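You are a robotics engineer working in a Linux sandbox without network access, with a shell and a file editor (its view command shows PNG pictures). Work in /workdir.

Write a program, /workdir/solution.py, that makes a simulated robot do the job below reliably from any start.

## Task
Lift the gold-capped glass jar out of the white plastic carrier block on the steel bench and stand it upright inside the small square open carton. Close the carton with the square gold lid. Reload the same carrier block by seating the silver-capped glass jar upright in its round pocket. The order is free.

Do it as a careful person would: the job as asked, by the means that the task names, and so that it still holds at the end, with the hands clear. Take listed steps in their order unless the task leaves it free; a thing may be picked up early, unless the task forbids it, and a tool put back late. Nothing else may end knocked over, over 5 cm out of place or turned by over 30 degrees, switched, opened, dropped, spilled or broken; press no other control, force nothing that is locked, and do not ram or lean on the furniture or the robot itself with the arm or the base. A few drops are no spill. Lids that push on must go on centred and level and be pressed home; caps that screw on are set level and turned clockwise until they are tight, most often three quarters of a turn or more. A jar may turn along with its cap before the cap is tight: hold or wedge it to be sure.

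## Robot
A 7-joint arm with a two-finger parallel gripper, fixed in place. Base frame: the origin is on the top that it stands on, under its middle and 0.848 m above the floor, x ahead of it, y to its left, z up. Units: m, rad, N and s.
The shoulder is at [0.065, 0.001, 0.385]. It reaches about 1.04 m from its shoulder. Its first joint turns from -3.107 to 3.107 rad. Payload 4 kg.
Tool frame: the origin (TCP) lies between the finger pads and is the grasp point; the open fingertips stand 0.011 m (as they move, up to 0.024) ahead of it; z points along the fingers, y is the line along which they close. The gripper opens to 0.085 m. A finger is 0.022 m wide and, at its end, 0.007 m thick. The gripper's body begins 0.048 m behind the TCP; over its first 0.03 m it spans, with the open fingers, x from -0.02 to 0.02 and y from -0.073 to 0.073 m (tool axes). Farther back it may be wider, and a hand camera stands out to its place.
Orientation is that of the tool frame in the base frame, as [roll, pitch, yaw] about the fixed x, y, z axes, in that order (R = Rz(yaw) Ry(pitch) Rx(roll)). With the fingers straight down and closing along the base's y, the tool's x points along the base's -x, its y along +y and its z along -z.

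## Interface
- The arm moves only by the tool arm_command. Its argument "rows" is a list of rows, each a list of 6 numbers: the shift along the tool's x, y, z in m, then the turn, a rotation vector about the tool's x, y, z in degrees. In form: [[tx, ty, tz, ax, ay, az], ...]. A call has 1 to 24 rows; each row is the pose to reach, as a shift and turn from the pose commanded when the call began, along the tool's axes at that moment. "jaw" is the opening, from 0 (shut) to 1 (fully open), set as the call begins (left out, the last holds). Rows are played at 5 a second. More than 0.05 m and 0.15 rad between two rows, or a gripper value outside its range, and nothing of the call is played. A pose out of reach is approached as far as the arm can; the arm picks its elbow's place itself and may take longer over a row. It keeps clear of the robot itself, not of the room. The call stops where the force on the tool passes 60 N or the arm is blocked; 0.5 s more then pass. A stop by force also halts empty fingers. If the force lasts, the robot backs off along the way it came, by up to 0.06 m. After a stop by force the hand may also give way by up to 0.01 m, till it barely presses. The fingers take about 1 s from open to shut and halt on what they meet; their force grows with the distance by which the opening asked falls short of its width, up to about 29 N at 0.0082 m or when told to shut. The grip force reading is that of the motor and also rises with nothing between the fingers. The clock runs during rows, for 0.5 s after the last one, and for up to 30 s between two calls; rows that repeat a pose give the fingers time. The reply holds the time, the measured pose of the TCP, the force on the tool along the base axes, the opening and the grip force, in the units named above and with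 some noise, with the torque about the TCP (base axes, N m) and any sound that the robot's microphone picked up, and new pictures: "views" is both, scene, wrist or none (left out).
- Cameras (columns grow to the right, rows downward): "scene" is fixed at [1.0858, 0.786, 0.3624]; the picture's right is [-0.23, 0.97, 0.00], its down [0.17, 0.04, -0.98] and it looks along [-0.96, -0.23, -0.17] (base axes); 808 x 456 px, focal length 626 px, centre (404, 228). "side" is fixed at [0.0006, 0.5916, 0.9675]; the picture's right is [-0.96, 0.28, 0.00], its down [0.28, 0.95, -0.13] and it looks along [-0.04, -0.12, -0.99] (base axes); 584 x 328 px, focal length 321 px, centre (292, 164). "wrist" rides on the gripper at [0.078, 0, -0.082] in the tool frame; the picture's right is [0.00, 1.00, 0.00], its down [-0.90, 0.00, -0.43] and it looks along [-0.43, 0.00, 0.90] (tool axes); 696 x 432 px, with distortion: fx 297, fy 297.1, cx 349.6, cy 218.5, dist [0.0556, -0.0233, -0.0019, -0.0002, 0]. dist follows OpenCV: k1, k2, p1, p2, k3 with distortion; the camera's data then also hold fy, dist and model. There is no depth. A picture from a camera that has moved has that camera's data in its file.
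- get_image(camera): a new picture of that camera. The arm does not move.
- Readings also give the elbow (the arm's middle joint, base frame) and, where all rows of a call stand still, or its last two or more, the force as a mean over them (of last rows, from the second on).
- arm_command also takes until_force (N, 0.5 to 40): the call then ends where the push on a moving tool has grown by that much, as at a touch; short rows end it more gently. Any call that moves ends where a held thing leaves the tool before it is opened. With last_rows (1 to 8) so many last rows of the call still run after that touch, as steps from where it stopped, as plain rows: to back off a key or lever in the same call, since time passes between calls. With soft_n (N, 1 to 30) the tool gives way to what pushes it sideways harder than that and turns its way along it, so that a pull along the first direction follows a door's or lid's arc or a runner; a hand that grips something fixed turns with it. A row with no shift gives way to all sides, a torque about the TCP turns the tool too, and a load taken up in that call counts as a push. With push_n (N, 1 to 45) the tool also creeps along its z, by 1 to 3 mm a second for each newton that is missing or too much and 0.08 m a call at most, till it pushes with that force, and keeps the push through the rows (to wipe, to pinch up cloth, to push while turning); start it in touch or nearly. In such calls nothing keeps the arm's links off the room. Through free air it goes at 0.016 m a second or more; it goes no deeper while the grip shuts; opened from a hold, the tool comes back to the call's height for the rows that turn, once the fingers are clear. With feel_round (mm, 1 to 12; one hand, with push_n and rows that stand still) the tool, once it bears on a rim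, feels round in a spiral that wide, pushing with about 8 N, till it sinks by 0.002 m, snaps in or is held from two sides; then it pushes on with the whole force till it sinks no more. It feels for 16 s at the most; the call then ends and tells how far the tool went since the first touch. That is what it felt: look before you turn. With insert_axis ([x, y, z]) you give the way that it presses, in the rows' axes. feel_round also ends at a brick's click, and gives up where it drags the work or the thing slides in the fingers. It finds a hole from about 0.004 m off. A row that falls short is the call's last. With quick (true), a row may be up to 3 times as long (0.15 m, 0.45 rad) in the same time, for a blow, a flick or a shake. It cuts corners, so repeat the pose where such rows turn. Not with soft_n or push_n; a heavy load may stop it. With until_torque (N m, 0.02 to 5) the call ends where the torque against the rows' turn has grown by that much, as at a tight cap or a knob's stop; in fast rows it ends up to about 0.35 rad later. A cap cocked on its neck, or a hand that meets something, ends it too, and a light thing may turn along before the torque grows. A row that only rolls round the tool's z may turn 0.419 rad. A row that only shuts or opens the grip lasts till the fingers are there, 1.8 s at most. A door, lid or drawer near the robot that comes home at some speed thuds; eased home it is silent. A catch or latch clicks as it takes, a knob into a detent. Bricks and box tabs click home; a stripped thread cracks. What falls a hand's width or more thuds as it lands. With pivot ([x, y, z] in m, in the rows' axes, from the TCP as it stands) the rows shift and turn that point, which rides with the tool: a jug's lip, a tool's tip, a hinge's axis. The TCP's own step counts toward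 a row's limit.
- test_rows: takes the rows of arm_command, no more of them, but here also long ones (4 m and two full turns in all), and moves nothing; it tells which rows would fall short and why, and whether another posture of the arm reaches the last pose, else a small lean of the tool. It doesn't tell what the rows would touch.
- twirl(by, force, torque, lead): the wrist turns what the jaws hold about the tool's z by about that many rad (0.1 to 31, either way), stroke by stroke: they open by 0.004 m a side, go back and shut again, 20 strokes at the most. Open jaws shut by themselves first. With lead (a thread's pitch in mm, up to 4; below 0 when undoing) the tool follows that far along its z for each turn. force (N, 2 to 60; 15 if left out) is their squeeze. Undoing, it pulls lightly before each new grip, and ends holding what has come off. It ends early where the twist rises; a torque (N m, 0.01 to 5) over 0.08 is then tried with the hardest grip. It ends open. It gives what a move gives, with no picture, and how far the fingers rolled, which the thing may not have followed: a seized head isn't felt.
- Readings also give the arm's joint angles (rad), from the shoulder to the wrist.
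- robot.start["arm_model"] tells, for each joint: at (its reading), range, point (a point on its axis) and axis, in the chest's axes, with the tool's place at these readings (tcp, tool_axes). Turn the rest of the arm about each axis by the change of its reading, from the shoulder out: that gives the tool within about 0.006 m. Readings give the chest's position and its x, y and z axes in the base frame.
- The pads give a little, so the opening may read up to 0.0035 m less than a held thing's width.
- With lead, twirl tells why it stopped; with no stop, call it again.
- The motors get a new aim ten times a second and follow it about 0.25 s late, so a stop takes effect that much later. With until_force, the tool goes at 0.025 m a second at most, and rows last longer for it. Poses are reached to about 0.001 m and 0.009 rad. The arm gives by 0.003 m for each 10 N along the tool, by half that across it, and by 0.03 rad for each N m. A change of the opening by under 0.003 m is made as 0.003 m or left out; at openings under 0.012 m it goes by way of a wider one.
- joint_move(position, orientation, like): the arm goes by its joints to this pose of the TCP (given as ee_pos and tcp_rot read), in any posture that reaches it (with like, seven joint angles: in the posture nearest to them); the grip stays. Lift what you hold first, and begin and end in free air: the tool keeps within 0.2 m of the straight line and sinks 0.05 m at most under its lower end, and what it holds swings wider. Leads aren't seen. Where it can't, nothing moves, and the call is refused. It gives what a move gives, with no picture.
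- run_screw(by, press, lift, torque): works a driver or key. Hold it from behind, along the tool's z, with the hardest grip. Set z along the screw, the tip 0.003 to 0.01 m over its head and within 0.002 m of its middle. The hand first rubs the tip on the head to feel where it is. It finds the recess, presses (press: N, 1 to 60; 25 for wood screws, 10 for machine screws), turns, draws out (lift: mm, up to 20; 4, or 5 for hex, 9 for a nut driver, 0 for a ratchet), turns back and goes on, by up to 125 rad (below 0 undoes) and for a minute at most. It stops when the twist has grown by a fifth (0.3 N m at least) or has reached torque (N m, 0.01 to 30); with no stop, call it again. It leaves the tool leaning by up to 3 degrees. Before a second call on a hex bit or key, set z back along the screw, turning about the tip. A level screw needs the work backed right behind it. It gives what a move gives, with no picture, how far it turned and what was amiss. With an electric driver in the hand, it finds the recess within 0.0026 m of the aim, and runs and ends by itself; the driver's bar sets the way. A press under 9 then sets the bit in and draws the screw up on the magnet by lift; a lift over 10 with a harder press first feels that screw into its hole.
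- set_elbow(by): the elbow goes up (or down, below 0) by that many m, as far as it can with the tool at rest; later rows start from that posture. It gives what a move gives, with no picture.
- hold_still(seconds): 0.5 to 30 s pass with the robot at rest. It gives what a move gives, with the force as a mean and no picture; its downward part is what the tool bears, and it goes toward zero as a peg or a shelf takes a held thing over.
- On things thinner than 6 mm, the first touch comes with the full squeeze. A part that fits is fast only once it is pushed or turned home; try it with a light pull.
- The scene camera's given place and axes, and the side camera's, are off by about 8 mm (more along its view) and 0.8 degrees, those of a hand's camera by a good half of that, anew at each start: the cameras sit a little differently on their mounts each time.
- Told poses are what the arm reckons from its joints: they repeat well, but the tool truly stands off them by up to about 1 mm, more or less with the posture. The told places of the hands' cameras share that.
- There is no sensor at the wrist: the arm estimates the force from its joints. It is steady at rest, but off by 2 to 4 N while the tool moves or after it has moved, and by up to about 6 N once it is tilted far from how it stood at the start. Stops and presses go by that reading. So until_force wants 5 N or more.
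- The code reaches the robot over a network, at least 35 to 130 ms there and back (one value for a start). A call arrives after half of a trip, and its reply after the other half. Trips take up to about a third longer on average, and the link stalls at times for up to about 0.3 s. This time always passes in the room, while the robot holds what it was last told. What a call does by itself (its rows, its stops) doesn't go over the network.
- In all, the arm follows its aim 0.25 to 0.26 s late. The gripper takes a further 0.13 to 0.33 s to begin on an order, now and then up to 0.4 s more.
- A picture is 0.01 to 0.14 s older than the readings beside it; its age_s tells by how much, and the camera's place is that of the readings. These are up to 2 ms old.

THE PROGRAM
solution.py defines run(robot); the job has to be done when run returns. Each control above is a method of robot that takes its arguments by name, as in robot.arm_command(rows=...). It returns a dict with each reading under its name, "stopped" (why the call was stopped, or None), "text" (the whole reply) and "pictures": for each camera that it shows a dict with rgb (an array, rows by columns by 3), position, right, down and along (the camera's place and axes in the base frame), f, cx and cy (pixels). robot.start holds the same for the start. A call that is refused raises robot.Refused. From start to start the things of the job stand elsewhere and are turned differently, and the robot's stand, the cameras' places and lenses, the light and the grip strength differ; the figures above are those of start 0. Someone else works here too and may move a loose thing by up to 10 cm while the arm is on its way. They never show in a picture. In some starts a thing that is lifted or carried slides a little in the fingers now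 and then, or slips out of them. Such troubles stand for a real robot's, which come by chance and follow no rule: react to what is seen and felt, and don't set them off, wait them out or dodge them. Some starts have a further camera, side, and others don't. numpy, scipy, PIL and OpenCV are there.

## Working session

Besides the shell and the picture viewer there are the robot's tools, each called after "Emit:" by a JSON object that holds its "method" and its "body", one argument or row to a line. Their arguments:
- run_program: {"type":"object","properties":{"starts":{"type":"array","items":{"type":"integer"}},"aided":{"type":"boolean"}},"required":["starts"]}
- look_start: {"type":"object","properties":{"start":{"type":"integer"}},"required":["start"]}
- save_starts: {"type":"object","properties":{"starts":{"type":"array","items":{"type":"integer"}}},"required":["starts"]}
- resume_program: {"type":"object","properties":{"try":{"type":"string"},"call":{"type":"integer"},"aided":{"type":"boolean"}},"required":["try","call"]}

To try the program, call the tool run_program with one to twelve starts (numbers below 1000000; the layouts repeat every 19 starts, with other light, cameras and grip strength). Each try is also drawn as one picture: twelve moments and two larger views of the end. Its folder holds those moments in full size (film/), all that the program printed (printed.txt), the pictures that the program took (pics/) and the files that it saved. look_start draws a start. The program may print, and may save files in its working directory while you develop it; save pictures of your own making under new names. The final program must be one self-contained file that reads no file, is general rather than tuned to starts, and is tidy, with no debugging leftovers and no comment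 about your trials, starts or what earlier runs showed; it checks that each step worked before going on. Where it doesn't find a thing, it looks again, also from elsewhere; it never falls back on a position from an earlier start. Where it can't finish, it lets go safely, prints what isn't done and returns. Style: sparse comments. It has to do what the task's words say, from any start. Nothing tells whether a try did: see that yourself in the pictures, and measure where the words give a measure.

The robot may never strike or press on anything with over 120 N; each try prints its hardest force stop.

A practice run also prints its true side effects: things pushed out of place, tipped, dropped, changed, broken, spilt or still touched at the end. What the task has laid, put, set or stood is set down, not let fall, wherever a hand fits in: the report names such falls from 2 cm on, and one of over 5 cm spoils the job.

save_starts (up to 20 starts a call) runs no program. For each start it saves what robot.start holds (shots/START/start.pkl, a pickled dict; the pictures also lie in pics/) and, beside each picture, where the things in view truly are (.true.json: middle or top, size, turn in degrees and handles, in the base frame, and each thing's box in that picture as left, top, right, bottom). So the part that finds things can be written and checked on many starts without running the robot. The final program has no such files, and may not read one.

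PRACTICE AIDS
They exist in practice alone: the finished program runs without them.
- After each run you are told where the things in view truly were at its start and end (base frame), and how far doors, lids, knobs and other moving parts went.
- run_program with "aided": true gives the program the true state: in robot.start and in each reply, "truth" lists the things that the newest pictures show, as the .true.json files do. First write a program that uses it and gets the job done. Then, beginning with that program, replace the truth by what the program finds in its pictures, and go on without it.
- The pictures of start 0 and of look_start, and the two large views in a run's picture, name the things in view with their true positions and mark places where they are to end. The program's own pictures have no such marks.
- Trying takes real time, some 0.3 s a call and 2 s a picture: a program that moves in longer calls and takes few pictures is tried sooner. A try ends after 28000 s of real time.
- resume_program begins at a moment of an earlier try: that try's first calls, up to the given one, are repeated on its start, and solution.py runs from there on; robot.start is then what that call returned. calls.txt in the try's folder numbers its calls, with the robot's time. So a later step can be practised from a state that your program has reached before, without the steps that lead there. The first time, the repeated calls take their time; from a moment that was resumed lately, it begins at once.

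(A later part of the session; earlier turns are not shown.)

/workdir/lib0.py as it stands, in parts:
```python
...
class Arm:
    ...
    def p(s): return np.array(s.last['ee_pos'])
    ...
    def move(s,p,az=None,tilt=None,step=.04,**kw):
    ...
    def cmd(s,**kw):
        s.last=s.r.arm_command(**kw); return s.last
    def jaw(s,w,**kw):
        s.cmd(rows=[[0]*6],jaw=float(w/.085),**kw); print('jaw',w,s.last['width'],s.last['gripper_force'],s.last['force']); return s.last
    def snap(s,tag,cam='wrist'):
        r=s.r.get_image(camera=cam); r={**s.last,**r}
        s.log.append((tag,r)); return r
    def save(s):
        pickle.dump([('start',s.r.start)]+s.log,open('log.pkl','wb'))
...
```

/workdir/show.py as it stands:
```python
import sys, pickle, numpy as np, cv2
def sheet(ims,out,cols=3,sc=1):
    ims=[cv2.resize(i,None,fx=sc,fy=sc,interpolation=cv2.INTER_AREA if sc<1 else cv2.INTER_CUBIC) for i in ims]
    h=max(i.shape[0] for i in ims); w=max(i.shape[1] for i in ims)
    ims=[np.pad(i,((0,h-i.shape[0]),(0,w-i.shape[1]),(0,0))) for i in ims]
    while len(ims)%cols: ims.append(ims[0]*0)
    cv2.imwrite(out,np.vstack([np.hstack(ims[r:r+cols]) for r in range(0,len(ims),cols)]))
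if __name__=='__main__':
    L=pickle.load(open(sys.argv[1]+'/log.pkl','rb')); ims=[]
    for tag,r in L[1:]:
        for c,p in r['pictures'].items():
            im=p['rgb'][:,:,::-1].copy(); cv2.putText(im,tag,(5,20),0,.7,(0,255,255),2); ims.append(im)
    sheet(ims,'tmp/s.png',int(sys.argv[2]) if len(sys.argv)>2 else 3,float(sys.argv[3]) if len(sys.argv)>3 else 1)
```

View /workdir/tmp/s.png

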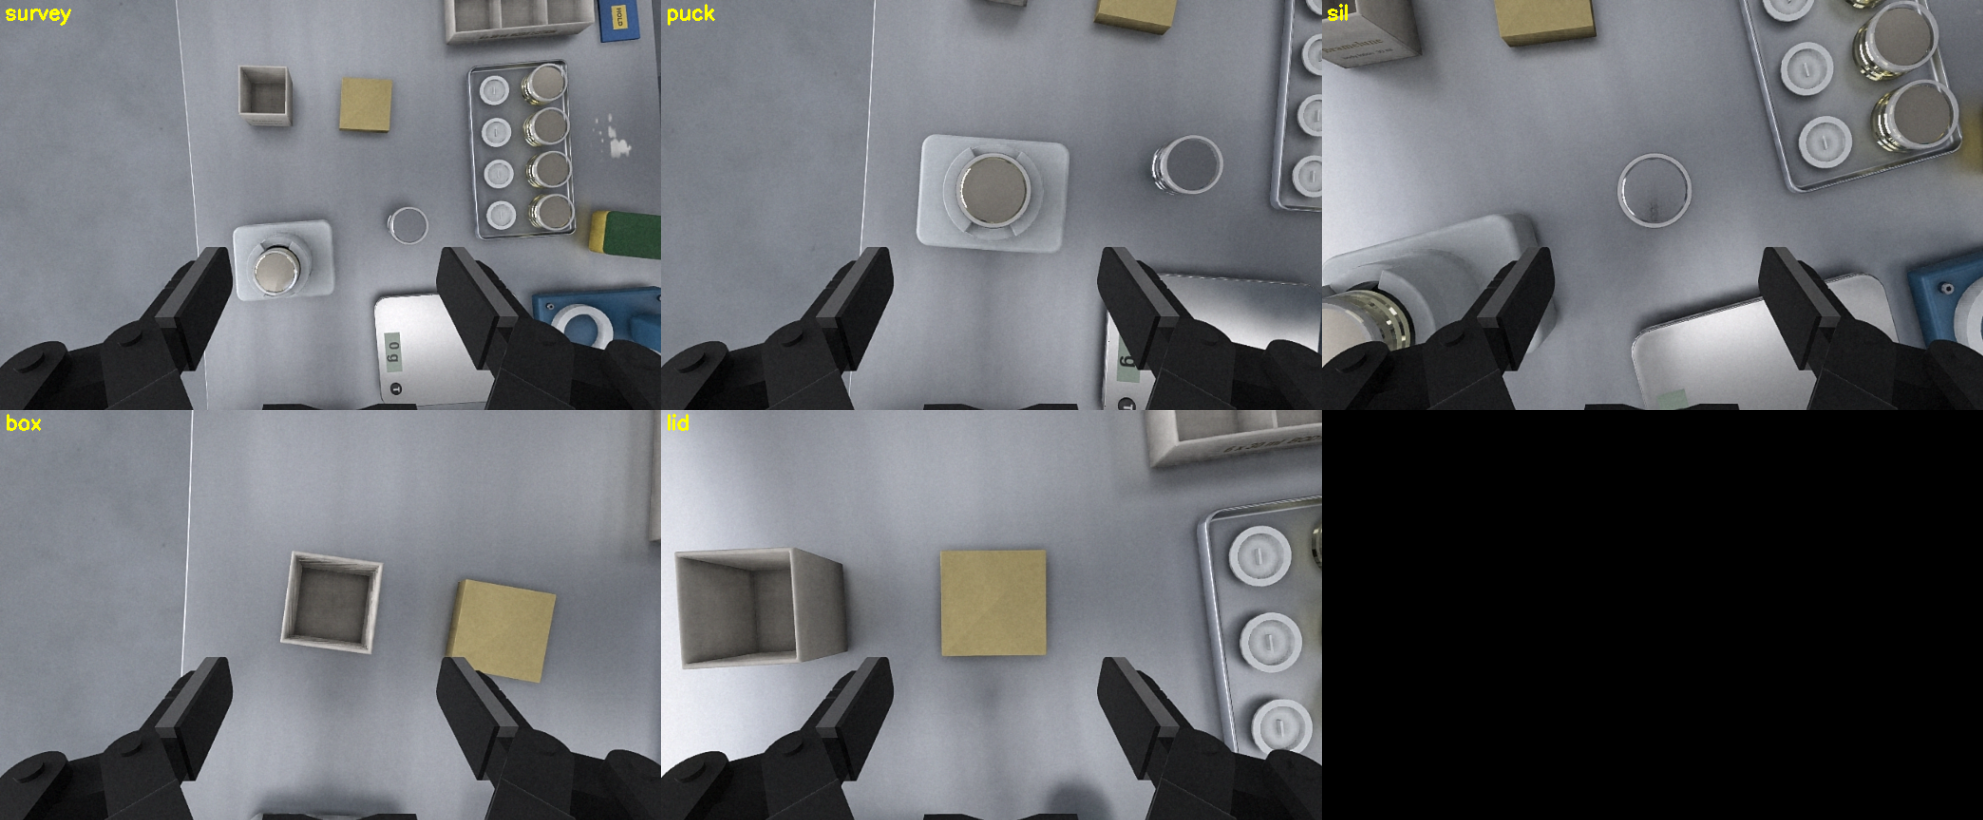

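```bash
cd /workdir; cat > solution.py <<'E'
import sys; sys.path.insert(0,'/workdir')
from lib0 import *
def rel(s):
    R=Ro.from_euler('xyz',s['tcp_rot']).as_matrix(); p=np.array(s['ee_pos']); w=s['pictures']['wrist']
    print('  ',s['time_s'],p,s['tcp_rot'],R.T@(w['position']-p),R.T@w['along'],R.T@w['right'],w['age_s'],s['force'])
def run(robot):
    a=Arm(robot); d=np.radians
    try:
        a.move([*a.p[:2],.45])
        a.move([.1,.63,.10],d(90),0,views='wrist'); rel(a.last)
        for k in range(3):
            a.cmd(rows=[[0]*6],views='wrist'); rel(a.last)
        for tilt in (0,45):
          for w in (.085,.077,.056,.03,0):
            a.jaw(w); a.move([.1,.63,.035],d(90),d(tilt)); 
            a.snap(f'{tilt} {w}')
            a.move([.1,.63,0],d(90),d(tilt),step=.002,until_force=5); print('TOUCH',tilt,w,a.last['width'],a.p,a.last['force'],a.last['moment'])
            if w==.085: print(a.last['text'])
            a.last=robot.hold_still(seconds=.5); print('   still',a.p,a.last['force'])
            a.move([.1,.63,.045],d(90),d(tilt))
    finally:
        a.save()
E
```

```text
(no output)
```

Emit:
{"method": "run_program", "body": {
  "starts": [0],
  "aided": true
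}}

```text
start 0: the program ran to its end; ended at 82 s after 65 calls; force stops 0; side effects: none; picture: runs/004_start0/film.png
truly, at the start (base frame, m): gift box top [0.016, 0.744, 0.003], turned -5.0 degrees; carton lid middle [0.164, 0.729, 0.008], turned -97.0 degrees; jar carton middle [0.016, 0.744, 0.027], turned -5.0 degrees; silver-capped cream jar middle [0.21, 0.54, 0.021], turned -90.0 degrees; puck top [0.025, 0.5, 0.062], turned -90.0 degrees; jar cap middle [0.025, 0.5, 0.1], turned -90.0 degrees; jar puck middle [0.025, 0.5, 0.044], turned -90.0 degrees
truly, at the end (base frame, m): gift box top [0.016, 0.744, 0.003], turned -5.0 degrees; carton lid middle [0.222, 0.72, 0.008], turned -97.0 degrees; jar carton middle [0.016, 0.744, 0.027], turned -5.0 degrees; silver-capped cream jar middle [0.21, 0.54, 0.021], turned -90.0 degrees; puck top [0.025, 0.5, 0.062], turned -90.0 degrees; jar cap middle [0.21, 0.54, 0.038], turned -90.0 degrees; jar puck middle [0.025, 0.5, 0.044], turned -90.0 degrees; jar cap middle [0.025, 0.5, 0.1], turned -90.0 degrees; packing drawer middle [0.052, 0.52, -0.11], slid to 0.0 (shut 0.0, open 0.34); inner plug middle [0.364, 0.607, 0.007], turned -90.0 degrees; inner plug middle [0.364, 0.672, 0.007], turned -90.0 degrees; inner plug middle [0.364, 0.543, 0.007], turned -90.0 degrees; inner plug middle [0.364, 0.736, 0.007], turned -90.0 degrees; closure tray middle [0.4, 0.64, 0.006], turned -90.0 degrees; check scale middle [0.265, 0.345, 0.009], turned -90.0 degrees; jar cap middle [0.435, 0.607, 0.015], turned -90.0 degrees
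truly, parts that move: packing drawer slides from 0 (shut) to 340 (open) mm: 0 at the start, 0 to 0 on the way, 0 at the end
35] 90 45 err [-0.0004 -0.0008 -0.0003] [-0.0034  0.0011  0.0033] F [1.1, -0.3, -1.0] w 0.0563 0.0 None q [1.593, 1.127, 0.175, 1.915, 0.236, -0.702, -0.255] t 63.8
move [0.1  0.63 0.  ] 90 45 err [-0.0001  0.0006  0.0217] [-0.0004 -0.0004  0.0008] F [1.3, -1.3, -0.2] w 0.0563 0.1 stopped in row 10: the force on the tool changed by as much as was asked; the commanded pose now lies on the row's line, as far along as the tool got q [1.595, 1.162, 0.173, 1.899, 0.22, -0.723, -0.246] t 66.6
TOUCH 45 0.056 0.0563 [0.0999 0.6306 0.0217] [1.3, -1.3, -0.2] [0.24, 0.14, 0.15]
   still [0.0999 0.6307 0.0217] [1.2, -0.9, -0.5]
move [0.1   0.63  0.045] 90 45 err [ 0.0002 -0.0007 -0.0002] [-0.0014  0.0003 -0.0045] F [1.4, 0.5, -0.4] w 0.0563 0.1 None q [1.593, 1.103, 0.169, 1.927, 0.222, -0.688, -0.246] t 68.6
jaw 0.03 0.0305 0.1 [1.4, 0.3, -0.5]
move [0.1   0.63  0.035] 90 45 err [-0.0003 -0.0002 -0.0008] [-0.0004  0.0004  0.0036] F [1.4, 0.2, 0.9] w 0.0305 0.0 None q [1.59, 1.129, 0.166, 1.915, 0.225, -0.705, -0.239] t 70.8
move [0.1  0.63 0.  ] 90 45 err [-0.0003  0.0002  0.0245] [-0.0004  0.0004  0.0036] F [1.4, 0.5, 0.2] w 0.0305 0.0 stopped in row 9: the force on the tool changed by as much as was asked; the commanded pose now lies on the row's line, as far along as the tool got q [1.588, 1.155, 0.164, 1.902, 0.216, -0.717, -0.234] t 73.3
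TOUCH 45 0.03 0.0305 [0.0997 0.6302 0.0245] [1.4, 0.5, 0.2] [-0.17, 0.13, 0.1]
   still [0.0997 0.6301 0.0245] [1.5, 0.5, 0.4]
move [0.1   0.63  0.045] 90 45 err [-0.0003 -0.0004 -0.0008] [-0.0004 -0.0003 -0.0051] F [1.5, 0.2, -0.2] w 0.0305 0.0 None q [1.59, 1.103, 0.161, 1.925, 0.213, -0.686, -0.234] t 75.3
jaw 0 0.0 20.5 [1.7, 0.1, -0.5]
move [0.1   0.63  0.035] 90 45 err [0.0004 0.0003 0.0004] [ 0.0016 -0.0004  0.0028] F [1.0, 0.4, 0.5] w 0.0 21.4 None q [1.581, 1.127, 0.157, 1.915, 0.222, -0.702, -0.229] t 77.5
move [0.1  0.63 0.  ] 90 45 err [0.0003 0.0004 0.0247] [-0.0004  0.0004  0.0036] F [0.9, -0.1, 1.5] w 0.0 21.1 stopped in row 8: the force on the tool changed by as much as was asked; the commanded pose now lies on the row's line, as far along as the tool got q [1.58, 1.154, 0.155, 1.902, 0.215, -0.716, -0.223] t 80.0
TOUCH 45 0 0.0 [0.1003 0.6304 0.0247] [0.9, -0.1, 1.5] [0.03, 0.09, 0.12]
   still [0.1003 0.6305 0.0247] [1.0, 0.0, 1.1]
move [0.1   0.63  0.045] 90 45 err [-0.0005 -0.001  -0.0002] [-0.0014 -0.0004 -0.0052] F [1.5, 0.7, 0.3] w 0.0 20.8 None q [1.585, 1.103, 0.152, 1.927, 0.209, -0.684, -0.223] t 81.9
```

```bash
cd /workdir; head -28 runs/004_start0/printed.txt | cut -c1-260; grep -E "TOUCH|still" runs/004_start0/printed.txt;  python3 show.py runs/004_start0 4 0.7
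```

```text
move [-0.2209  0.4031  0.45  ] 180 0 err [0.0001 0.0002 0.0011] [ 0.0016  0.002  -0.    ] F [1.2, 1.3, -0.9] w 0.0851 0.1 None q [1.689, 0.59, -0.967, 1.134, 0.476, 1.632, 0.607] t 1.2
move [0.1  0.63 0.1 ] 90 0 err [ 0.001  -0.0008 -0.001 ] [-0.007  -0.0006  0.0002] F [1.3, 0.1, -2.0] w 0.0851 0.1 None q [1.333, 1.124, -0.405, 1.068, 0.424, 1.033, -0.176] t 4.7
   4.7 [0.101  0.6292 0.099 ] [3.141, 0.007, 1.571] [ 0.0776  0.0008 -0.0829] [-0.4285 -0.0019  0.9035] [-0.0005  1.      0.0018] 0.032 [1.3, 0.1, -2.0]
   5.5 [0.1008 0.6292 0.0994] [3.14, 0.005, 1.572] [ 0.0774  0.0006 -0.083 ] [-0.4283 -0.0003  0.9037] [0.001  1.     0.0008] 0.048 [1.4, -0.2, -2.0]
   6.4 [0.1007 0.6292 0.0994] [3.14, 0.005, 1.572] [ 0.0774  0.0007 -0.083 ] [-0.4284 -0.0004  0.9036] [0.001  1.     0.0009] 0.031 [1.5, -0.3, -2.1]
   7.2 [0.1007 0.6291 0.0994] [3.14, 0.005, 1.572] [ 0.0775  0.0006 -0.0829] [-0.4285 -0.0004  0.9036] [0.001  1.     0.0009] 0.024 [1.3, -0.2, -2.0]
jaw 0.085 0.0851 0.1 [1.3, -0.2, -2.0]
move [0.1   0.63  0.035] 90 0 err [ 0.     -0.0003 -0.0006] [-0.002  -0.0016  0.0012] F [1.5, 0.8, -0.6] w 0.0851 0.0 None q [1.339, 1.225, -0.394, 1.07, 0.468, 0.93, -0.201] t 9.3
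move [0.1  0.63 0.  ] 90 0 err [0.0003 0.0007 0.0109] [ 0.004   0.0004 -0.0038] F [1.9, 0.8, 0.1] w 0.0851 0.1 stopped in row 16: the force on the tool changed by as much as was asked; the commanded pose now lies on the row's line, as far along as the tool got
TOUCH 0 0.085 0.0851 [0.1003 0.6307 0.0109] [1.9, 0.8, 0.1] [-0.06, 0.28, -0.05]
time_s: 13.2
ee_pos: [0.1003, 0.6307, 0.0109]
tcp_rot: [3.142, -0.004, 1.567]
force: [1.9, 0.8, 0.1]
moment: [-0.06, 0.28, -0.05]
width: 0.0851
gripper_force: 0.1
joint angles: [1.344, 1.264, -0.382, 1.063, 0.473, 0.892, -0.206]
elbow: [0.1561, 0.389, 0.515]
joints allow a turn about the tool's z of: [3.491, -3.491]
chest position: [0.0, -0.0002, 0.385]
chest axes: [[1.0, 0.0, 0.0], [0.0, 1.0, 0.0], [0.0, 0.0, 1.0]]
stopped in row 16: the force on the tool changed by as much as was asked; the commanded pose now lies on the row's line, as far along as the tool got
   still [0.1003 0.6306 0.0109] [1.7, 0.8, -0.1]
move [0.1   0.63  0.045] 90 0 err [-0.0003 -0.0004 -0.0004] [ 0.004   0.0004 -0.0038] F [1.7, 0.4, 0.0] w 0.0851 0.1 None q [1.339, 1.204, -0.393, 1.082, 0.461, 0.932, -0.202] t 15.9
jaw 0.077 0.0773 0.2 [1.9, 0.2, 0.1]
move [0.1   0.63  0.035] 90 0 err [-0.0001  0.0003  0.001 ] [-0.003  -0.0016 -0.0018] F [1.8, 0.1, 0.2] w 0.0773 0.1 None q [1.344, 1.223, -0.387, 1.063, 0.461, 0.937, -0.199] t 18.7
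move [0.1  0.63 0.  ] 90 0 err [0.0001 0.0012 0.014 ] [-0.     -0.0004 -0.0018] F [2.0, 0.3, 0.5] w 0.0773 0.1 stopped in row 15: the force on the tool changed by as much as was asked; the commanded pose now lies on the row's line, as far along as the tool got
TOUCH 0 0.085 0.0851 [0.1003 0.6307 0.0109] [1.9, 0.8, 0.1] [-0.06, 0.28, -0.05]
   still [0.1003 0.6306 0.0109] [1.7, 0.8, -0.1]
TOUCH 0 0.077 0.0773 [0.1001 0.6312 0.014 ] [2.0, 0.3, 0.5] [-0.02, 0.17, -0.05]
   still [0.1001 0.6311 0.014 ] [2.0, 0.4, 0.5]
TOUCH 0 0.056 0.0563 [0.1003 0.6299 0.0199] [0.5, 0.8, -0.5] [-0.24, 0.12, 0.03]
   still [0.1003 0.6299 0.0199] [0.6, 1.0, -1.0]
TOUCH 0 0.03 0.0305 [0.1006 0.6303 0.0236] [-0.4, -0.3, -1.0] [0.09, -0.14, -0.04]
   still [0.1006 0.6304 0.0236] [-0.4, -0.2, -1.2]
TOUCH 0 0 0.0 [0.0994 0.6302 0.0242] [0.9, 0.2, 0.3] [-0.09, 0.2, -0.06]
   still [0.0994 0.6302 0.0242] [0.7, 0.4, 0.0]
TOUCH 45 0.085 0.0851 [0.0991 0.6304 0.0189] [0.1, -0.4, 0.6] [0.02, 0.04, -0.14]
   still [0.1001 0.6303 0.0187] [-0.1, 0.2, 1.4]
TOUCH 45 0.077 0.0773 [0.1   0.63  0.018] [2.0, 0.1, 1.1] [0.06, 0.28, 0.06]
   still [0.1001 0.6297 0.0178] [2.0, 0.2, 1.0]
TOUCH 45 0.056 0.0563 [0.0999 0.6306 0.0217] [1.3, -1.3, -0.2] [0.24, 0.14, 0.15]
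   still [0.0999 0.6307 0.0217] [1.2, -0.9, -0.5]
TOUCH 45 0.03 0.0305 [0.0997 0.6302 0.0245] [1.4, 0.5, 0.2] [-0.17, 0.13, 0.1]
   still [0.0997 0.6301 0.0245] [1.5, 0.5, 0.4]
TOUCH 45 0 0.0 [0.1003 0.6304 0.0247] [0.9, -0.1, 1.5] [0.03, 0.09, 0.12]
   still [0.1003 0.6305 0.0247] [1.0, 0.0, 1.1]
```

View /workdir/tmp/s.png

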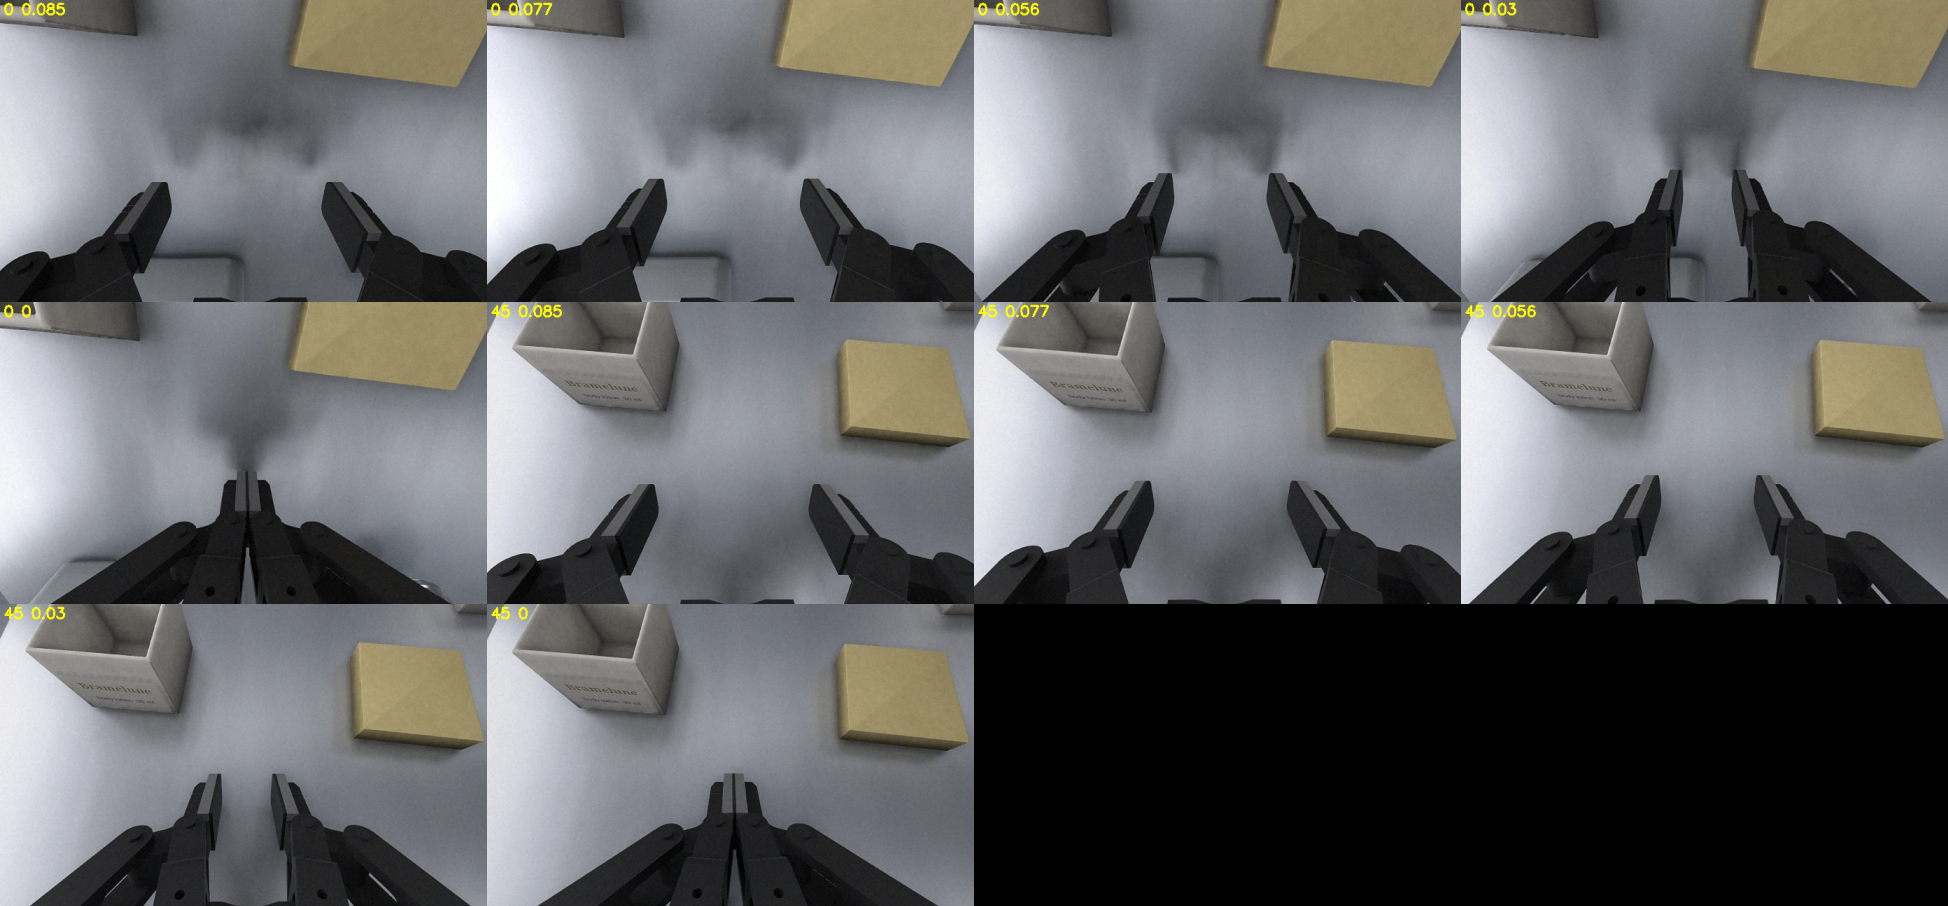

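```bash
cd /workdir
cat > lib1.py <<'E'
import numpy as np, pickle
from scipy.spatial.transform import Rotation as Ro
np.set_printoptions(precision=4, suppress=True, linewidth=200)
d=np.radians
UP=np.array([0,0,1.]); SH=np.array([.06,0,.385])
def unit(az): return np.array([np.cos(az),np.sin(az),0])
def frame(az,tilt):
    u=unit(az)
    z=np.sin(tilt)*u-np.cos(tilt)*UP; x=np.cos(tilt)*u+np.sin(tilt)*UP
    return np.c_[x,np.cross(z,x),z]
def wrap(a,per=2*np.pi): return (a+per/2)%per-per/2
def radial(p): return np.arctan2(p[1],p[0]-.06)
def tip(w): return np.interp(w,[0,.03,.056,.077,.085],[.0242,.0236,.0199,.014,.0109])
def stretch(p,az,tilt): return np.linalg.norm(p-.3095*frame(az,tilt)[:,2]-SH)
def angles(R):
    az=np.arctan2(R[1,1],R[0,1])+np.pi/2
    return az,np.arctan2(R[:,2]@unit(az),-R[2,2])
def grasp(top,az,tilt,w,depth,e):
    R=frame(az,tilt)
    return top-e*unit(az)-depth*UP-tip(w)*R[:,2]+.011*R[:,0]
class Arm:
    def __init__(s,robot):
        s.r=robot; s.last=robot.start; s.log=[]; s.trim()
    def trim(s): s.ap,s.aR=s.p,s.R
    @property
    def p(s): return np.array(s.last['ee_pos'])
    @property
    def R(s): return Ro.from_euler('xyz',s.last['tcp_rot']).as_matrix()
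    def move(s,p,az=None,tilt=None,step=.04,rest=0,**kw):
        p=np.array(p,float); p0,R0=s.ap,s.aR; a0,t0=angles(R0)
        a0=radial(p0)+wrap(a0-radial(p0))
        if az is None: az=a0
        if tilt is None: tilt=t0
        az=radial(p)+wrap(az-radial(p))
        n=int(max(1,np.ceil(np.linalg.norm(p-p0)/step),np.ceil(np.hypot(az-a0,tilt-t0)/.13)))
        if n+rest>24:
            s.move((p+p0)/2,(az+a0)/2,(tilt+t0)/2,step,**{k:v for k,v in kw.items() if k=='until_force'})
            if s.last['stopped']: return s.last
            return s.move(p,az,tilt,step,rest,**kw)
        rows=[]
        for k in range(1,n+1):
            f=k/n
            rows.append([*(R0.T@(p-p0)*f),*Ro.from_matrix(R0.T@frame(a0+f*(az-a0),t0+f*(tilt-t0))).as_rotvec(degrees=True)])
        rows+=[rows[-1]]*rest
        s.cmd(rows=[[float(v) for v in r] for r in rows],**kw)
        if s.last['stopped']:
            f=np.clip((s.p-p0)@(p-p0)/max((p-p0)@(p-p0),1e-9),0,1); s.ap=p0+f*(p-p0); s.aR=frame(a0+f*(az-a0),t0+f*(tilt-t0))
        else: s.ap,s.aR=p,frame(az,tilt)
        print('move',p,round(np.degrees(az)),round(np.degrees(tilt)),'err',(s.p-p)*1e3,Ro.from_matrix(s.R@frame(az,tilt).T).as_rotvec()*1e3,'F',s.last['force'],'w',s.last['width'],s.last['gripper_force'],s.last['stopped'],'q',s.last['joint angles'],'t',s.last['time_s'],s.last.get('sound',''))
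        return s.last
    def cmd(s,**kw):
        s.last=s.r.arm_command(**kw); return s.last
    def jaw(s,w,**kw):
        s.cmd(rows=[[0]*6],jaw=float(w/.085),**kw); print('jaw',w,s.last['width'],s.last['gripper_force'],s.last['force'],s.last['stopped']); return s.last
    def snap(s,tag,cam='wrist'):
        r=s.r.get_image(camera=cam); r={**s.last,**r}
        s.log.append((tag,r)); return r
    def save(s):
        pickle.dump([('start',s.r.start)]+s.log,open('log.pkl','wb'))
E
cat > solution.py <<'E'
import sys; sys.path.insert(0,'/workdir')
from lib1 import *
T={}
def upd(r):
    for t in r.get('truth',[]):
        if t['name'] in ('carton lid','jar carton','silver-capped cream jar','gold-capped cream jar','puck'):
            c=np.array(t.get('centre',t.get('top')))
            if t['name'] in T and np.linalg.norm(T[t['name']][0]-c)>.0015: print('   truth',t['name'],c,t['yaw'],t.get('tilt'))
            T[t['name']]=(c,d(t['yaw']))
def at(n,z): return np.array([*T[n][0][:2],z])
LID,BOX,SIL,GOLD,PUCK='carton lid','jar carton','silver-capped cream jar','gold-capped cream jar','puck'
def run(robot):
    a=Arm(robot); upd(robot.start)
    def look(tag): upd(a.snap(tag))
    def mintilt(f):
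        for t in np.arange(0,61,2.5):
            if f(d(t))<.715: return d(t)
        return d(55)
    try:
        a.move([*a.p[:2],.45])
        mid=(T[LID][0]+T[BOX][0]+T[SIL][0]+T[PUCK][0])/4; az=radial(mid)
        a.move(np.array([.06,0,.35])+unit(az)*.55,az,d(25),rest=3); look('survey')
        a.move(np.array([.06,0,.25])+unit(az)*.62,az,d(25),rest=3); look('survey2')
        # gold
        tilt=mintilt(lambda t:stretch(at(BOX,.13),radial(T[BOX][0]),t)); e=.011*np.cos(2*tilt)*.7
        az=radial(T[PUCK][0])
        g=grasp(at(PUCK,.111),az,tilt,.056,.013,e)
        a.move(g+.07*UP-.02*unit(az),az,tilt,rest=3); look('gold hover')
        g=grasp(at(PUCK,.111),az,tilt,.056,.013,e)
        a.move(g+.025*UP,az,tilt,rest=3); look('gold near')
        a.move(g,step=.01,rest=2); look('gold at'); a.jaw(0); look('gold grip')
        a.move(g+.05*UP,step=.015,rest=3); look('gold up')
        az=radial(T[BOX][0])
        g=grasp(at(BOX,.052),az,tilt,.056,.013,e)
        a.move(g+.11*UP-.05*unit(az),az,tilt,step=.03,rest=3); look('box hover')
        g=grasp(at(BOX,.052),az,tilt,.056,.013,e)
        a.move(g+.065*UP,az,tilt,step=.02,rest=3); look('box near')
        a.trim(); a.move(g+.06*UP,az,tilt,rest=2)
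        a.move(g+.008*UP,step=.004,until_force=7); look('box in')
        a.jaw(.064); look('box rel')
        a.move(a.ap+.02*UP); a.move(g+.10*UP-.03*unit(az),jaw=1,rest=3); look('box after')
        # silver
        az=radial(T[SIL][0]); tilt=0
        g=grasp(at(SIL,.049),az,tilt,.056,.016,.011)
        a.move(g+.13*UP-.03*unit(az),az,tilt,rest=3); look('sil hover')
        g=grasp(at(SIL,.049),az,tilt,.056,.016,.011)
        a.move(g+.04*UP,az,tilt,rest=3); look('sil near')
        a.move(g,step=.01,rest=2); a.jaw(0); look('sil grip')
        a.move(g+.11*UP,step=.02,rest=3); look('sil up')
        az=radial(T[PUCK][0]); g=grasp(at(PUCK,.111),az,tilt,.056,.016,.011)
        a.move(g+.05*UP-.05*unit(az),az,tilt,step=.03,rest=3); look('puck hover')
        g=grasp(at(PUCK,.111),az,tilt,.056,.016,.011)
        a.move(g+.04*UP,az,tilt,step=.02,rest=3); look('puck near')
        a.trim(); a.move(g+.034*UP,az,tilt,rest=2)
        a.move(g-.004*UP,step=.003,until_force=7); look('puck in')
        a.jaw(.07); a.move(g+.07*UP-.02*unit(az),jaw=1,rest=3); look('puck after')
        # lid
        def azs():
            return [radial(T[n][0])+wrap(T[n][1]-radial(T[n][0]),np.pi/2) for n in (LID,BOX)]
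        az,az2=azs()
        tilt=mintilt(lambda t:max(stretch(at(LID,.02),az,t),stretch(at(BOX,.09),az2,t))); e=.011*np.cos(2*tilt)
        g=grasp(at(LID,.016),az,tilt,.077,.013,e)
        a.move(g+.15*UP-.04*unit(az),az,tilt,rest=3); look('lid hover')
        g=grasp(at(LID,.016),az,tilt,.077,.013,e)
        a.move(g+.04*UP,az,tilt,rest=3); look('lid near')
        g=grasp(at(LID,.016),az,tilt,.077,.013,e)
        a.trim(); a.move(g+.025*UP,az,tilt,rest=2)
        a.move(g,step=.004,until_force=7); look('lid at'); a.jaw(0); look('lid grip')
        a.move(g+.09*UP,step=.02,rest=3); look('lid up')
        g=grasp(at(BOX,.057),az2,tilt,.077,.013,e)
        a.move(g+.06*UP-.07*unit(az2),az2,tilt,step=.03,rest=3); look('lidbox hover')
        g=grasp(at(BOX,.057),az2,tilt,.077,.013,e)
        a.move(g+.028*UP,az2,tilt,step=.02,rest=3); look('lidbox near')
        a.trim(); a.move(g+.02*UP,az2,tilt,rest=2)
        a.move(g-.006*UP,step=.002,until_force=7); print(a.last['text']); look('lid on')
        a.move(g-.008*UP,step=.001,until_force=15); print(a.last['text']); look('lid on2')
        a.jaw(.085); a.move(a.ap+.03*UP); a.move(g+.10*UP-.03*unit(az2),rest=3); look('lid after')
    finally:
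        a.save()
E
```

```text
(no output)
```

Emit:
{"method": "run_program", "body": {
  "starts": [1],
  "aided": true
}}

```text
start 1: the program ran to its end; ended at 91 s after 70 calls; force stops 0; side effects: gift lid broken; picture: runs/005_start1/film.png
truly, at the start (base frame, m): gold-capped cream jar middle [0.025, 0.5, 0.083], turned -90.0 degrees; gift box top [0.04, 0.854, 0.003], turned -143.0 degrees; carton lid middle [0.14, 0.664, 0.008], turned -15.0 degrees; jar carton middle [0.04, 0.854, 0.027], turned -143.0 degrees; silver-capped cream jar middle [0.21, 0.54, 0.021], turned -90.0 degrees; puck top [0.025, 0.5, 0.062], turned -90.0 degrees; jar cap middle [0.025, 0.5, 0.1], turned -90.0 degrees; jar puck middle [0.025, 0.5, 0.044], turned -90.0 degrees; jar cap middle [0.21, 0.54, 0.038], turned -90.0 degrees
truly, at the end (base frame, m): gift box top [0.037, 0.852, 0.003], turned -138.0 degrees; carton lid middle [0.036, 0.854, 0.062], turned 42.0 degrees; jar carton middle [0.037, 0.852, 0.027], turned -138.0 degrees; puck top [0.025, 0.5, 0.062], turned -90.0 degrees; jar cap middle [0.038, 0.852, 0.042], turned -91.0 degrees; jar cap middle [0.025, 0.5, 0.1], turned -69.0 degrees; inner plug middle [0.364, 0.736, 0.007], turned -90.0 degrees; jar puck middle [0.025, 0.5, 0.044], turned -90.0 degrees; inner plug middle [0.364, 0.672, 0.007], turned -90.0 degrees; packing tray middle [0.4, 0.885, 0.015], turned 0.0 degrees; inner plug middle [0.364, 0.607, 0.007], turned -90.0 degrees; packing drawer middle [0.052, 0.52, -0.11], slid to 0.0 (shut 0.0, open 0.34); jar cap middle [0.435, 0.736, 0.015], turned -90.0 degrees; closure tray middle [0.4, 0.64, 0.006], turned -90.0 degrees; jar cap middle [0.435, 0.672,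 0.015], turned -90.0 degrees; inner plug middle [0.364, 0.543, 0.007], turned -90.0 degrees
truly, parts that move: press lever turns from 0 (shut) to 90 (open) degrees: -0 at the start, -0 to -0 on the way, -0 at the end; check scale tare button slides from 0 (shut) to 2 (open) mm: -0 at the start, -0 to -0 on the way, -0 at the end; press ram slides from 0 (shut) to 56 (open) mm: -0 at the start, -0 to -0 on the way, -0 at the end; packing drawer slides from 0 (shut) to 340 (open) mm: 0 at the start, 0 to 0 on the way, 0 at the end; outfeed start button slides from 0 (shut) to 3 (open) mm: -0 at the start, -0 to -0 on the way, -0 at the end; capper button slides from 0 (shut) to 3 (open) mm: -0 at the start, -0 to -0 on the way, -0 at the end; outfeed stop button slides from 0 (shut) to 3 (open) mm: -0 at the start, -0 to -0 on the way, -0 at the end; counter reset button slides from 0 (shut) to 3 (open) mm: -0 at the start, -0 to -0 on the way, -0 at the end
6 0.853 0.074] 42.0 0
move [0.0387 0.8492 0.0818] 132 40 err [-0.4612  0.145  -0.4953] [-4.4509  1.7666  0.7557] F [0.2, 0.5, 3.5] w 0.0581 30.3 None q [1.237, 1.618, -1.237, 0.457, 0.768, 0.862, 0.864] t 79.1 
move [0.0387 0.8492 0.0558] 132 40 err [ 0.1388  0.545  21.3047] [1.828  2.2564 0.547 ] F [0.1, 0.9, 4.0] w 0.0581 30.5 stopped in row 8: the force on the tool changed by as much as was asked; the commanded pose now lies on the row's line, as far along as the tool got q [1.234, 1.623, -1.234, 0.464, 0.763, 0.846, 0.871] t 81.3 
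time_s: 81.3
ee_pos: [0.0388, 0.8497, 0.0771]
tcp_rot: [-3.141, -0.701, 2.304]
force: [0.1, 0.9, 4.0]
moment: [-0.27, -0.13, 0.12]
width: 0.0581
gripper_force: 30.5
joint angles: [1.234, 1.623, -1.234, 0.464, 0.763, 0.846, 0.871]
elbow: [0.208, 0.3938, 0.3693]
joints allow a turn about the tool's z of: [4.189, -2.269]
chest position: [-0.0001, -0.0001, 0.3846]
chest axes: [[1.0, 0.0, 0.0], [0.0, 1.0, 0.0], [0.0, 0.0, 1.0]]
stopped in row 8: the force on the tool changed by as much as was asked; the commanded pose now lies on the row's line, as far along as the tool got
   truth carton lid [0.036 0.854 0.062] 42.0 0
move [0.0387 0.8492 0.0538] 132 40 err [ 0.5388  1.345  23.4047] [ 5.4067  4.2598 -0.2171] F [0.7, 1.5, 4.5] w 0.0581 30.4 stopped in row 17: the force on the tool changed by as much as was asked; the commanded pose now lies on the row's line, as far along as the tool got q [1.234, 1.625, -1.23, 0.459, 0.752, 0.845, 0.88] t 85.4 
time_s: 85.4
ee_pos: [0.0392, 0.8505, 0.0772]
tcp_rot: [3.141, -0.705, 2.304]
force: [0.7, 1.5, 4.5]
moment: [-0.02, 0.04, 0.21]
width: 0.0581
gripper_force: 30.4
joint angles: [1.234, 1.625, -1.23, 0.459, 0.752, 0.845, 0.88]
elbow: [0.2078, 0.3941, 0.3679]
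joints allow a turn about the tool's z of: [4.189, -2.269]
chest position: [-0.0001, -0.0001, 0.3846]
chest axes: [[1.0, 0.0, 0.0], [0.0, 1.0, 0.0001], [0.0, -0.0001, 1.0]]
stopped in row 17: the force on the tool changed by as much as was asked; the commanded pose now lies on the row's line, as far along as the tool got
jaw 0.085 0.0851 0.0 [-0.2, -0.1, 1.9] None
move [0.0387 0.8492 0.1071] 132 40 err [ 0.4388  0.345  -1.9   ] [-4.634  -2.5209 -0.814 ] F [-0.2, 0.5, 1.4] w 0.0851 0.1 None q [1.232, 1.576, -1.211, 0.476, 0.745, 0.878, 0.843] t 88.6 
move [0.0587 0.8269 0.1618] 132 40 err [-0.6351  0.3393 -0.8953] [-4.634  -2.5209 -0.814 ] F [-0.9, -0.1, 0.9] w 0.0851 0.0 None q [1.129, 1.459, -1.187, 0.661, 0.735, 0.873, 0.759] t 91.1
```

```bash
cd /workdir; sed -e 's/ q \[.*\] t / t /' -e 's/: the force on the tool.*got//' runs/005_start1/printed.txt | head -62 | cut -c1-200;  python3 show.py runs/005_start1 5 0.56
```

```text
move [-0.0623  0.455   0.45  ] 180 0 err [ 0.5 -0.2 -0.4] [-0.4073 -0.0002  0.    ] F [-2.0, -2.0, -1.3] w 0.0851 0.0 None t 1.7 
move [0.0975 0.5487 0.35  ] 86 25 err [-0.3393  0.0826  0.2   ] [1.7003 0.4223 0.761 ] F [-2.1, 0.3, 2.1] w 0.0851 0.1 None t 5.7 
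move [0.1023 0.6186 0.25  ] 86 25 err [-0.217  -0.1542 -0.2   ] [ 1.5657 -1.5529 -0.1642] F [-1.6, 0.3, 1.2] w 0.0851 0.0 None t 8.0 
move [0.0267 0.4762 0.1907] 94 28 err [ 0.5347 -0.21    0.4692] [ 1.0687 -0.4519  0.0437] F [-0.4, 0.3, 0.7] w 0.0851 0.0 None t 10.4 
move [0.0253 0.4962 0.1457] 94 28 err [ 0.1313  0.2388 -0.0308] [ 1.0687 -0.4519  0.0437] F [-1.6, 0.9, 3.0] w 0.0851 0.0 None t 12.2 
move [0.0253 0.4962 0.1207] 94 28 err [-0.2687  0.4388 -0.1308] [ 0.0712 -0.522   0.044 ] F [1.5, 1.5, 2.1] w 0.0851 0.1 None t 14.0 
jaw 0 0.0555 36.9 [1.4, 1.3, 2.5] None
move [0.0253 0.4962 0.1707] 94 28 err [-0.1687  0.1388  0.1692] [ 2.0044  0.5016 -0.4939] F [0.0, 0.3, 0.2] w 0.0555 37.0 None t 18.6 
move [0.0413 0.8002 0.1717] 91 28 err [-0.2607 -0.3665 -0.0308] [ 4.1658 -4.8456  4.1963] F [-0.6, -0.2, -0.1] w 0.0555 37.5 None t 22.2 
move [0.0401 0.8502 0.1267] 91 28 err [0.3099 0.1472 0.3692] [ 4.1658 -4.8456  4.1963] F [-1.2, -1.7, 0.2] w 0.0555 37.5 None t 24.4 
move [0.0401 0.8502 0.1217] 91 28 err [-0.3901  0.0472 -0.2308] [-4.0807  5.7741 -4.1787] F [-0.7, -1.1, 1.0] w 0.0555 37.2 None t 25.8 
move [0.0401 0.8502 0.0697] 91 27 err [-0.3901  0.3472  0.7692] [-2.0659  4.9223 -3.6337] F [-0.1, -2.8, 2.9] w 0.0555 36.9 None t 29.1 
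jaw 0.064 0.0638 0.0 [0.6, -1.0, 3.7] None
move [0.0401 0.8502 0.0897] 91 27 err [-0.0901  0.2472  1.0692] [-1.0661  4.9414 -3.6312] F [-1.4, -0.2, 0.9] w 0.0638 0.1 None t 32.3 
move [0.0408 0.8202 0.1617] 91 27 err [-0.3925  0.1389  0.2692] [-1.0661  4.9414 -3.6312] F [-1.0, 0.4, 1.6] w 0.0851 0.1 None t 34.7 
   truth jar carton [0.037 0.851 0.027] -138.0 0
move [0.202  0.5111 0.1829] 74 0 err [-1.9707 -0.2945  0.3   ] [-2.4668  2.3348  2.1481] F [-0.7, -0.6, 0.5] w 0.0851 0.0 None t 38.0 
move [0.21   0.54   0.0929] 74 0 err [-2.1 -0.7  0.5] [-2.7272  1.3833 -6.8504] F [0.2, 0.1, 1.7] w 0.0851 0.2 None t 40.0 
move [0.21   0.54   0.0529] 74 0 err [-2.  -0.4  0.2] [-4.6524  1.9252 -6.8509] F [-1.7, -0.6, 2.3] w 0.0851 0.1 None t 42.3 
jaw 0 0.0559 37.0 [-1.6, -0.5, 2.4] None
   truth silver-capped cream jar [0.208 0.541 0.021] -90.0 0
move [0.21   0.54   0.1629] 74 0 err [-1.7  0.3  0.7] [-2.4563  2.3459 -6.8519] F [-1.6, -1.1, -0.9] w 0.0559 36.9 None t 47.3 
   truth silver-capped cream jar [0.209 0.541 0.13 ] -90.0 0
move [0.0285 0.4501 0.1649] 94 0 err [-1.8915  0.3779  1.4   ] [-4.031   0.3193 -3.6835] F [-0.5, 1.3, 0.7] w 0.0559 36.8 None t 50.1 
   truth silver-capped cream jar [0.026 0.451 0.133] -70.0 0
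move [0.025  0.5    0.1549] 94 0 err [-1.8  0.1  1.3] [-4.031   0.3193 -3.6835] F [-0.2, -1.0, 1.1] w 0.0559 36.7 None t 52.1 
   truth silver-capped cream jar [0.023 0.501 0.123] -70.0 0
move [0.025  0.5    0.1489] 94 0 err [0.3 0.6 0.1] [-4.031   0.3193 -3.6835] F [-1.5, -1.1, 1.6] w 0.0559 37.0 None t 53.5 
move [0.025  0.5    0.1109] 94 0 err [ 0.1 -0.8 15.5] [-2.2396  3.4484 -3.6859] F [-1.0, -2.4, 4.9] w 0.0559 37.1 stopped in row 10 t 56.2 
   truth silver-capped cream jar [0.025 0.5   0.093] -70.0 0
jaw 0.07 0.0699 0.1 [-0.4, -0.2, 3.3] None
move [0.0264 0.48   0.1849] 94 0 err [ 0.3034  0.4512 -0.1   ] [-2.3756  5.4437 -3.6879] F [-0.8, 0.0, 0.2] w 0.0847 0.1 None t 59.3 
   truth silver-capped cream jar [0.025 0.5   0.083] -69.0 0
move [0.129  0.623  0.1708] 75 40 err [0.9953 0.3351 0.1047] [-0.5307  6.1768 -2.1227] F [-0.8, -0.9, 1.2] w 0.0847 0.0 None t 62.0 
move [0.1394 0.6616 0.0608] 75 40 err [-0.1574  0.1981 -0.3953] [-0.5307  6.1768 -2.1227] F [-1.4, 0.9, 0.2] w 0.0847 0.1 None t 64.2 
move [0.1394 0.6616 0.0458] 75 40 err [-0.2574 -0.2019 -0.1953] [-0.6413 -1.8844 -1.6633] F [-1.3, 0.9, -0.4] w 0.0847 0.0 None t 65.6 
move [0.1394 0.6616 0.0208] 75 40 err [0.0426 0.2981 0.4047] [-0.6413 -1.8844 -1.6633] F [-0.1, 0.1, 0.8] w 0.0847 0.0 None t 67.6 
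jaw 0 0.0619 27.7 [1.0, -1.1, 3.9] None
   truth carton lid [0.141 0.667 0.008] -15.0 0
move [0.1394 0.6616 0.1108] 75 40 err [ 0.1426  0.1981 -0.2953] [-0.4401 -1.1456  3.9794] F [0.4, 0.9, -0.8] w 0.0581 30.7 None t 72.2 
   truth carton lid [0.141 0.667 0.095] -15.0 0
move [0.0855 0.7971 0.1218] 132 40 err [-0.2004 -0.1349  0.0047] [2.9464 1.0154 0.1399] F [1.5, 0.0, 0.1] w 0.0581 30.1 None t 75.3 
   truth carton lid [0.082 0.801 0.106] 42.0 0
move [0.0387 0.8492 0.0898] 132 40 err [-0.1612 -0.055  -0.1953] [ 3.9709 -0.1212 -1.1479] F [0.1, -0.1, 3.2] w 0.0581 30.4 None t 77.7 
   truth carton lid [0.036 0.853 0.074] 42.0 0
move [0.0387 0.8492 0.0818] 132 40 err [-0.4612  0.145  -0.4953] [-4.4509  1.7666  0.7557] F [0.2, 0.5, 3.5] w 0.0581 30.3 None t 79.1 
move [0.0387 0.8492 0.0558] 132 40 err [ 0.1388  0.545  21.3047] [1.828  2.2564 0.547 ] F [0.1, 0.9, 4.0] w 0.0581 30.5 stopped in row 8 t 81.3 
time_s: 81.3
ee_pos: [0.0388, 0.8497, 0.0771]
tcp_rot: [-3.141, -0.701, 2.304]
force: [0.1, 0.9, 4.0]
moment: [-0.27, -0.13, 0.12]
width: 0.0581
gripper_force: 30.5
joint angles: [1.234, 1.623, -1.234, 0.464, 0.763, 0.846, 0.871]
elbow: [0.208, 0.3938, 0.3693]
joints allow a turn about the tool's z of: [4.189, -2.269]
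chest position: [-0.0001, -0.0001, 0.3846]
chest axes: [[1.0, 0.0, 0.0], [0.0, 1.0, 0.0], [0.0, 0.0, 1.0]]
stopped in row 8
   truth carton lid [0.036 0.854 0.062] 42.0 0
move [0.0387 0.8492 0.0538] 132 40 err [ 0.5388  1.345  23.4047] [ 5.4067  4.2598 -0.2171] F [0.7, 1.5, 4.5] w 0.0581 30.4 stopped in row 17 t 85.4 
```

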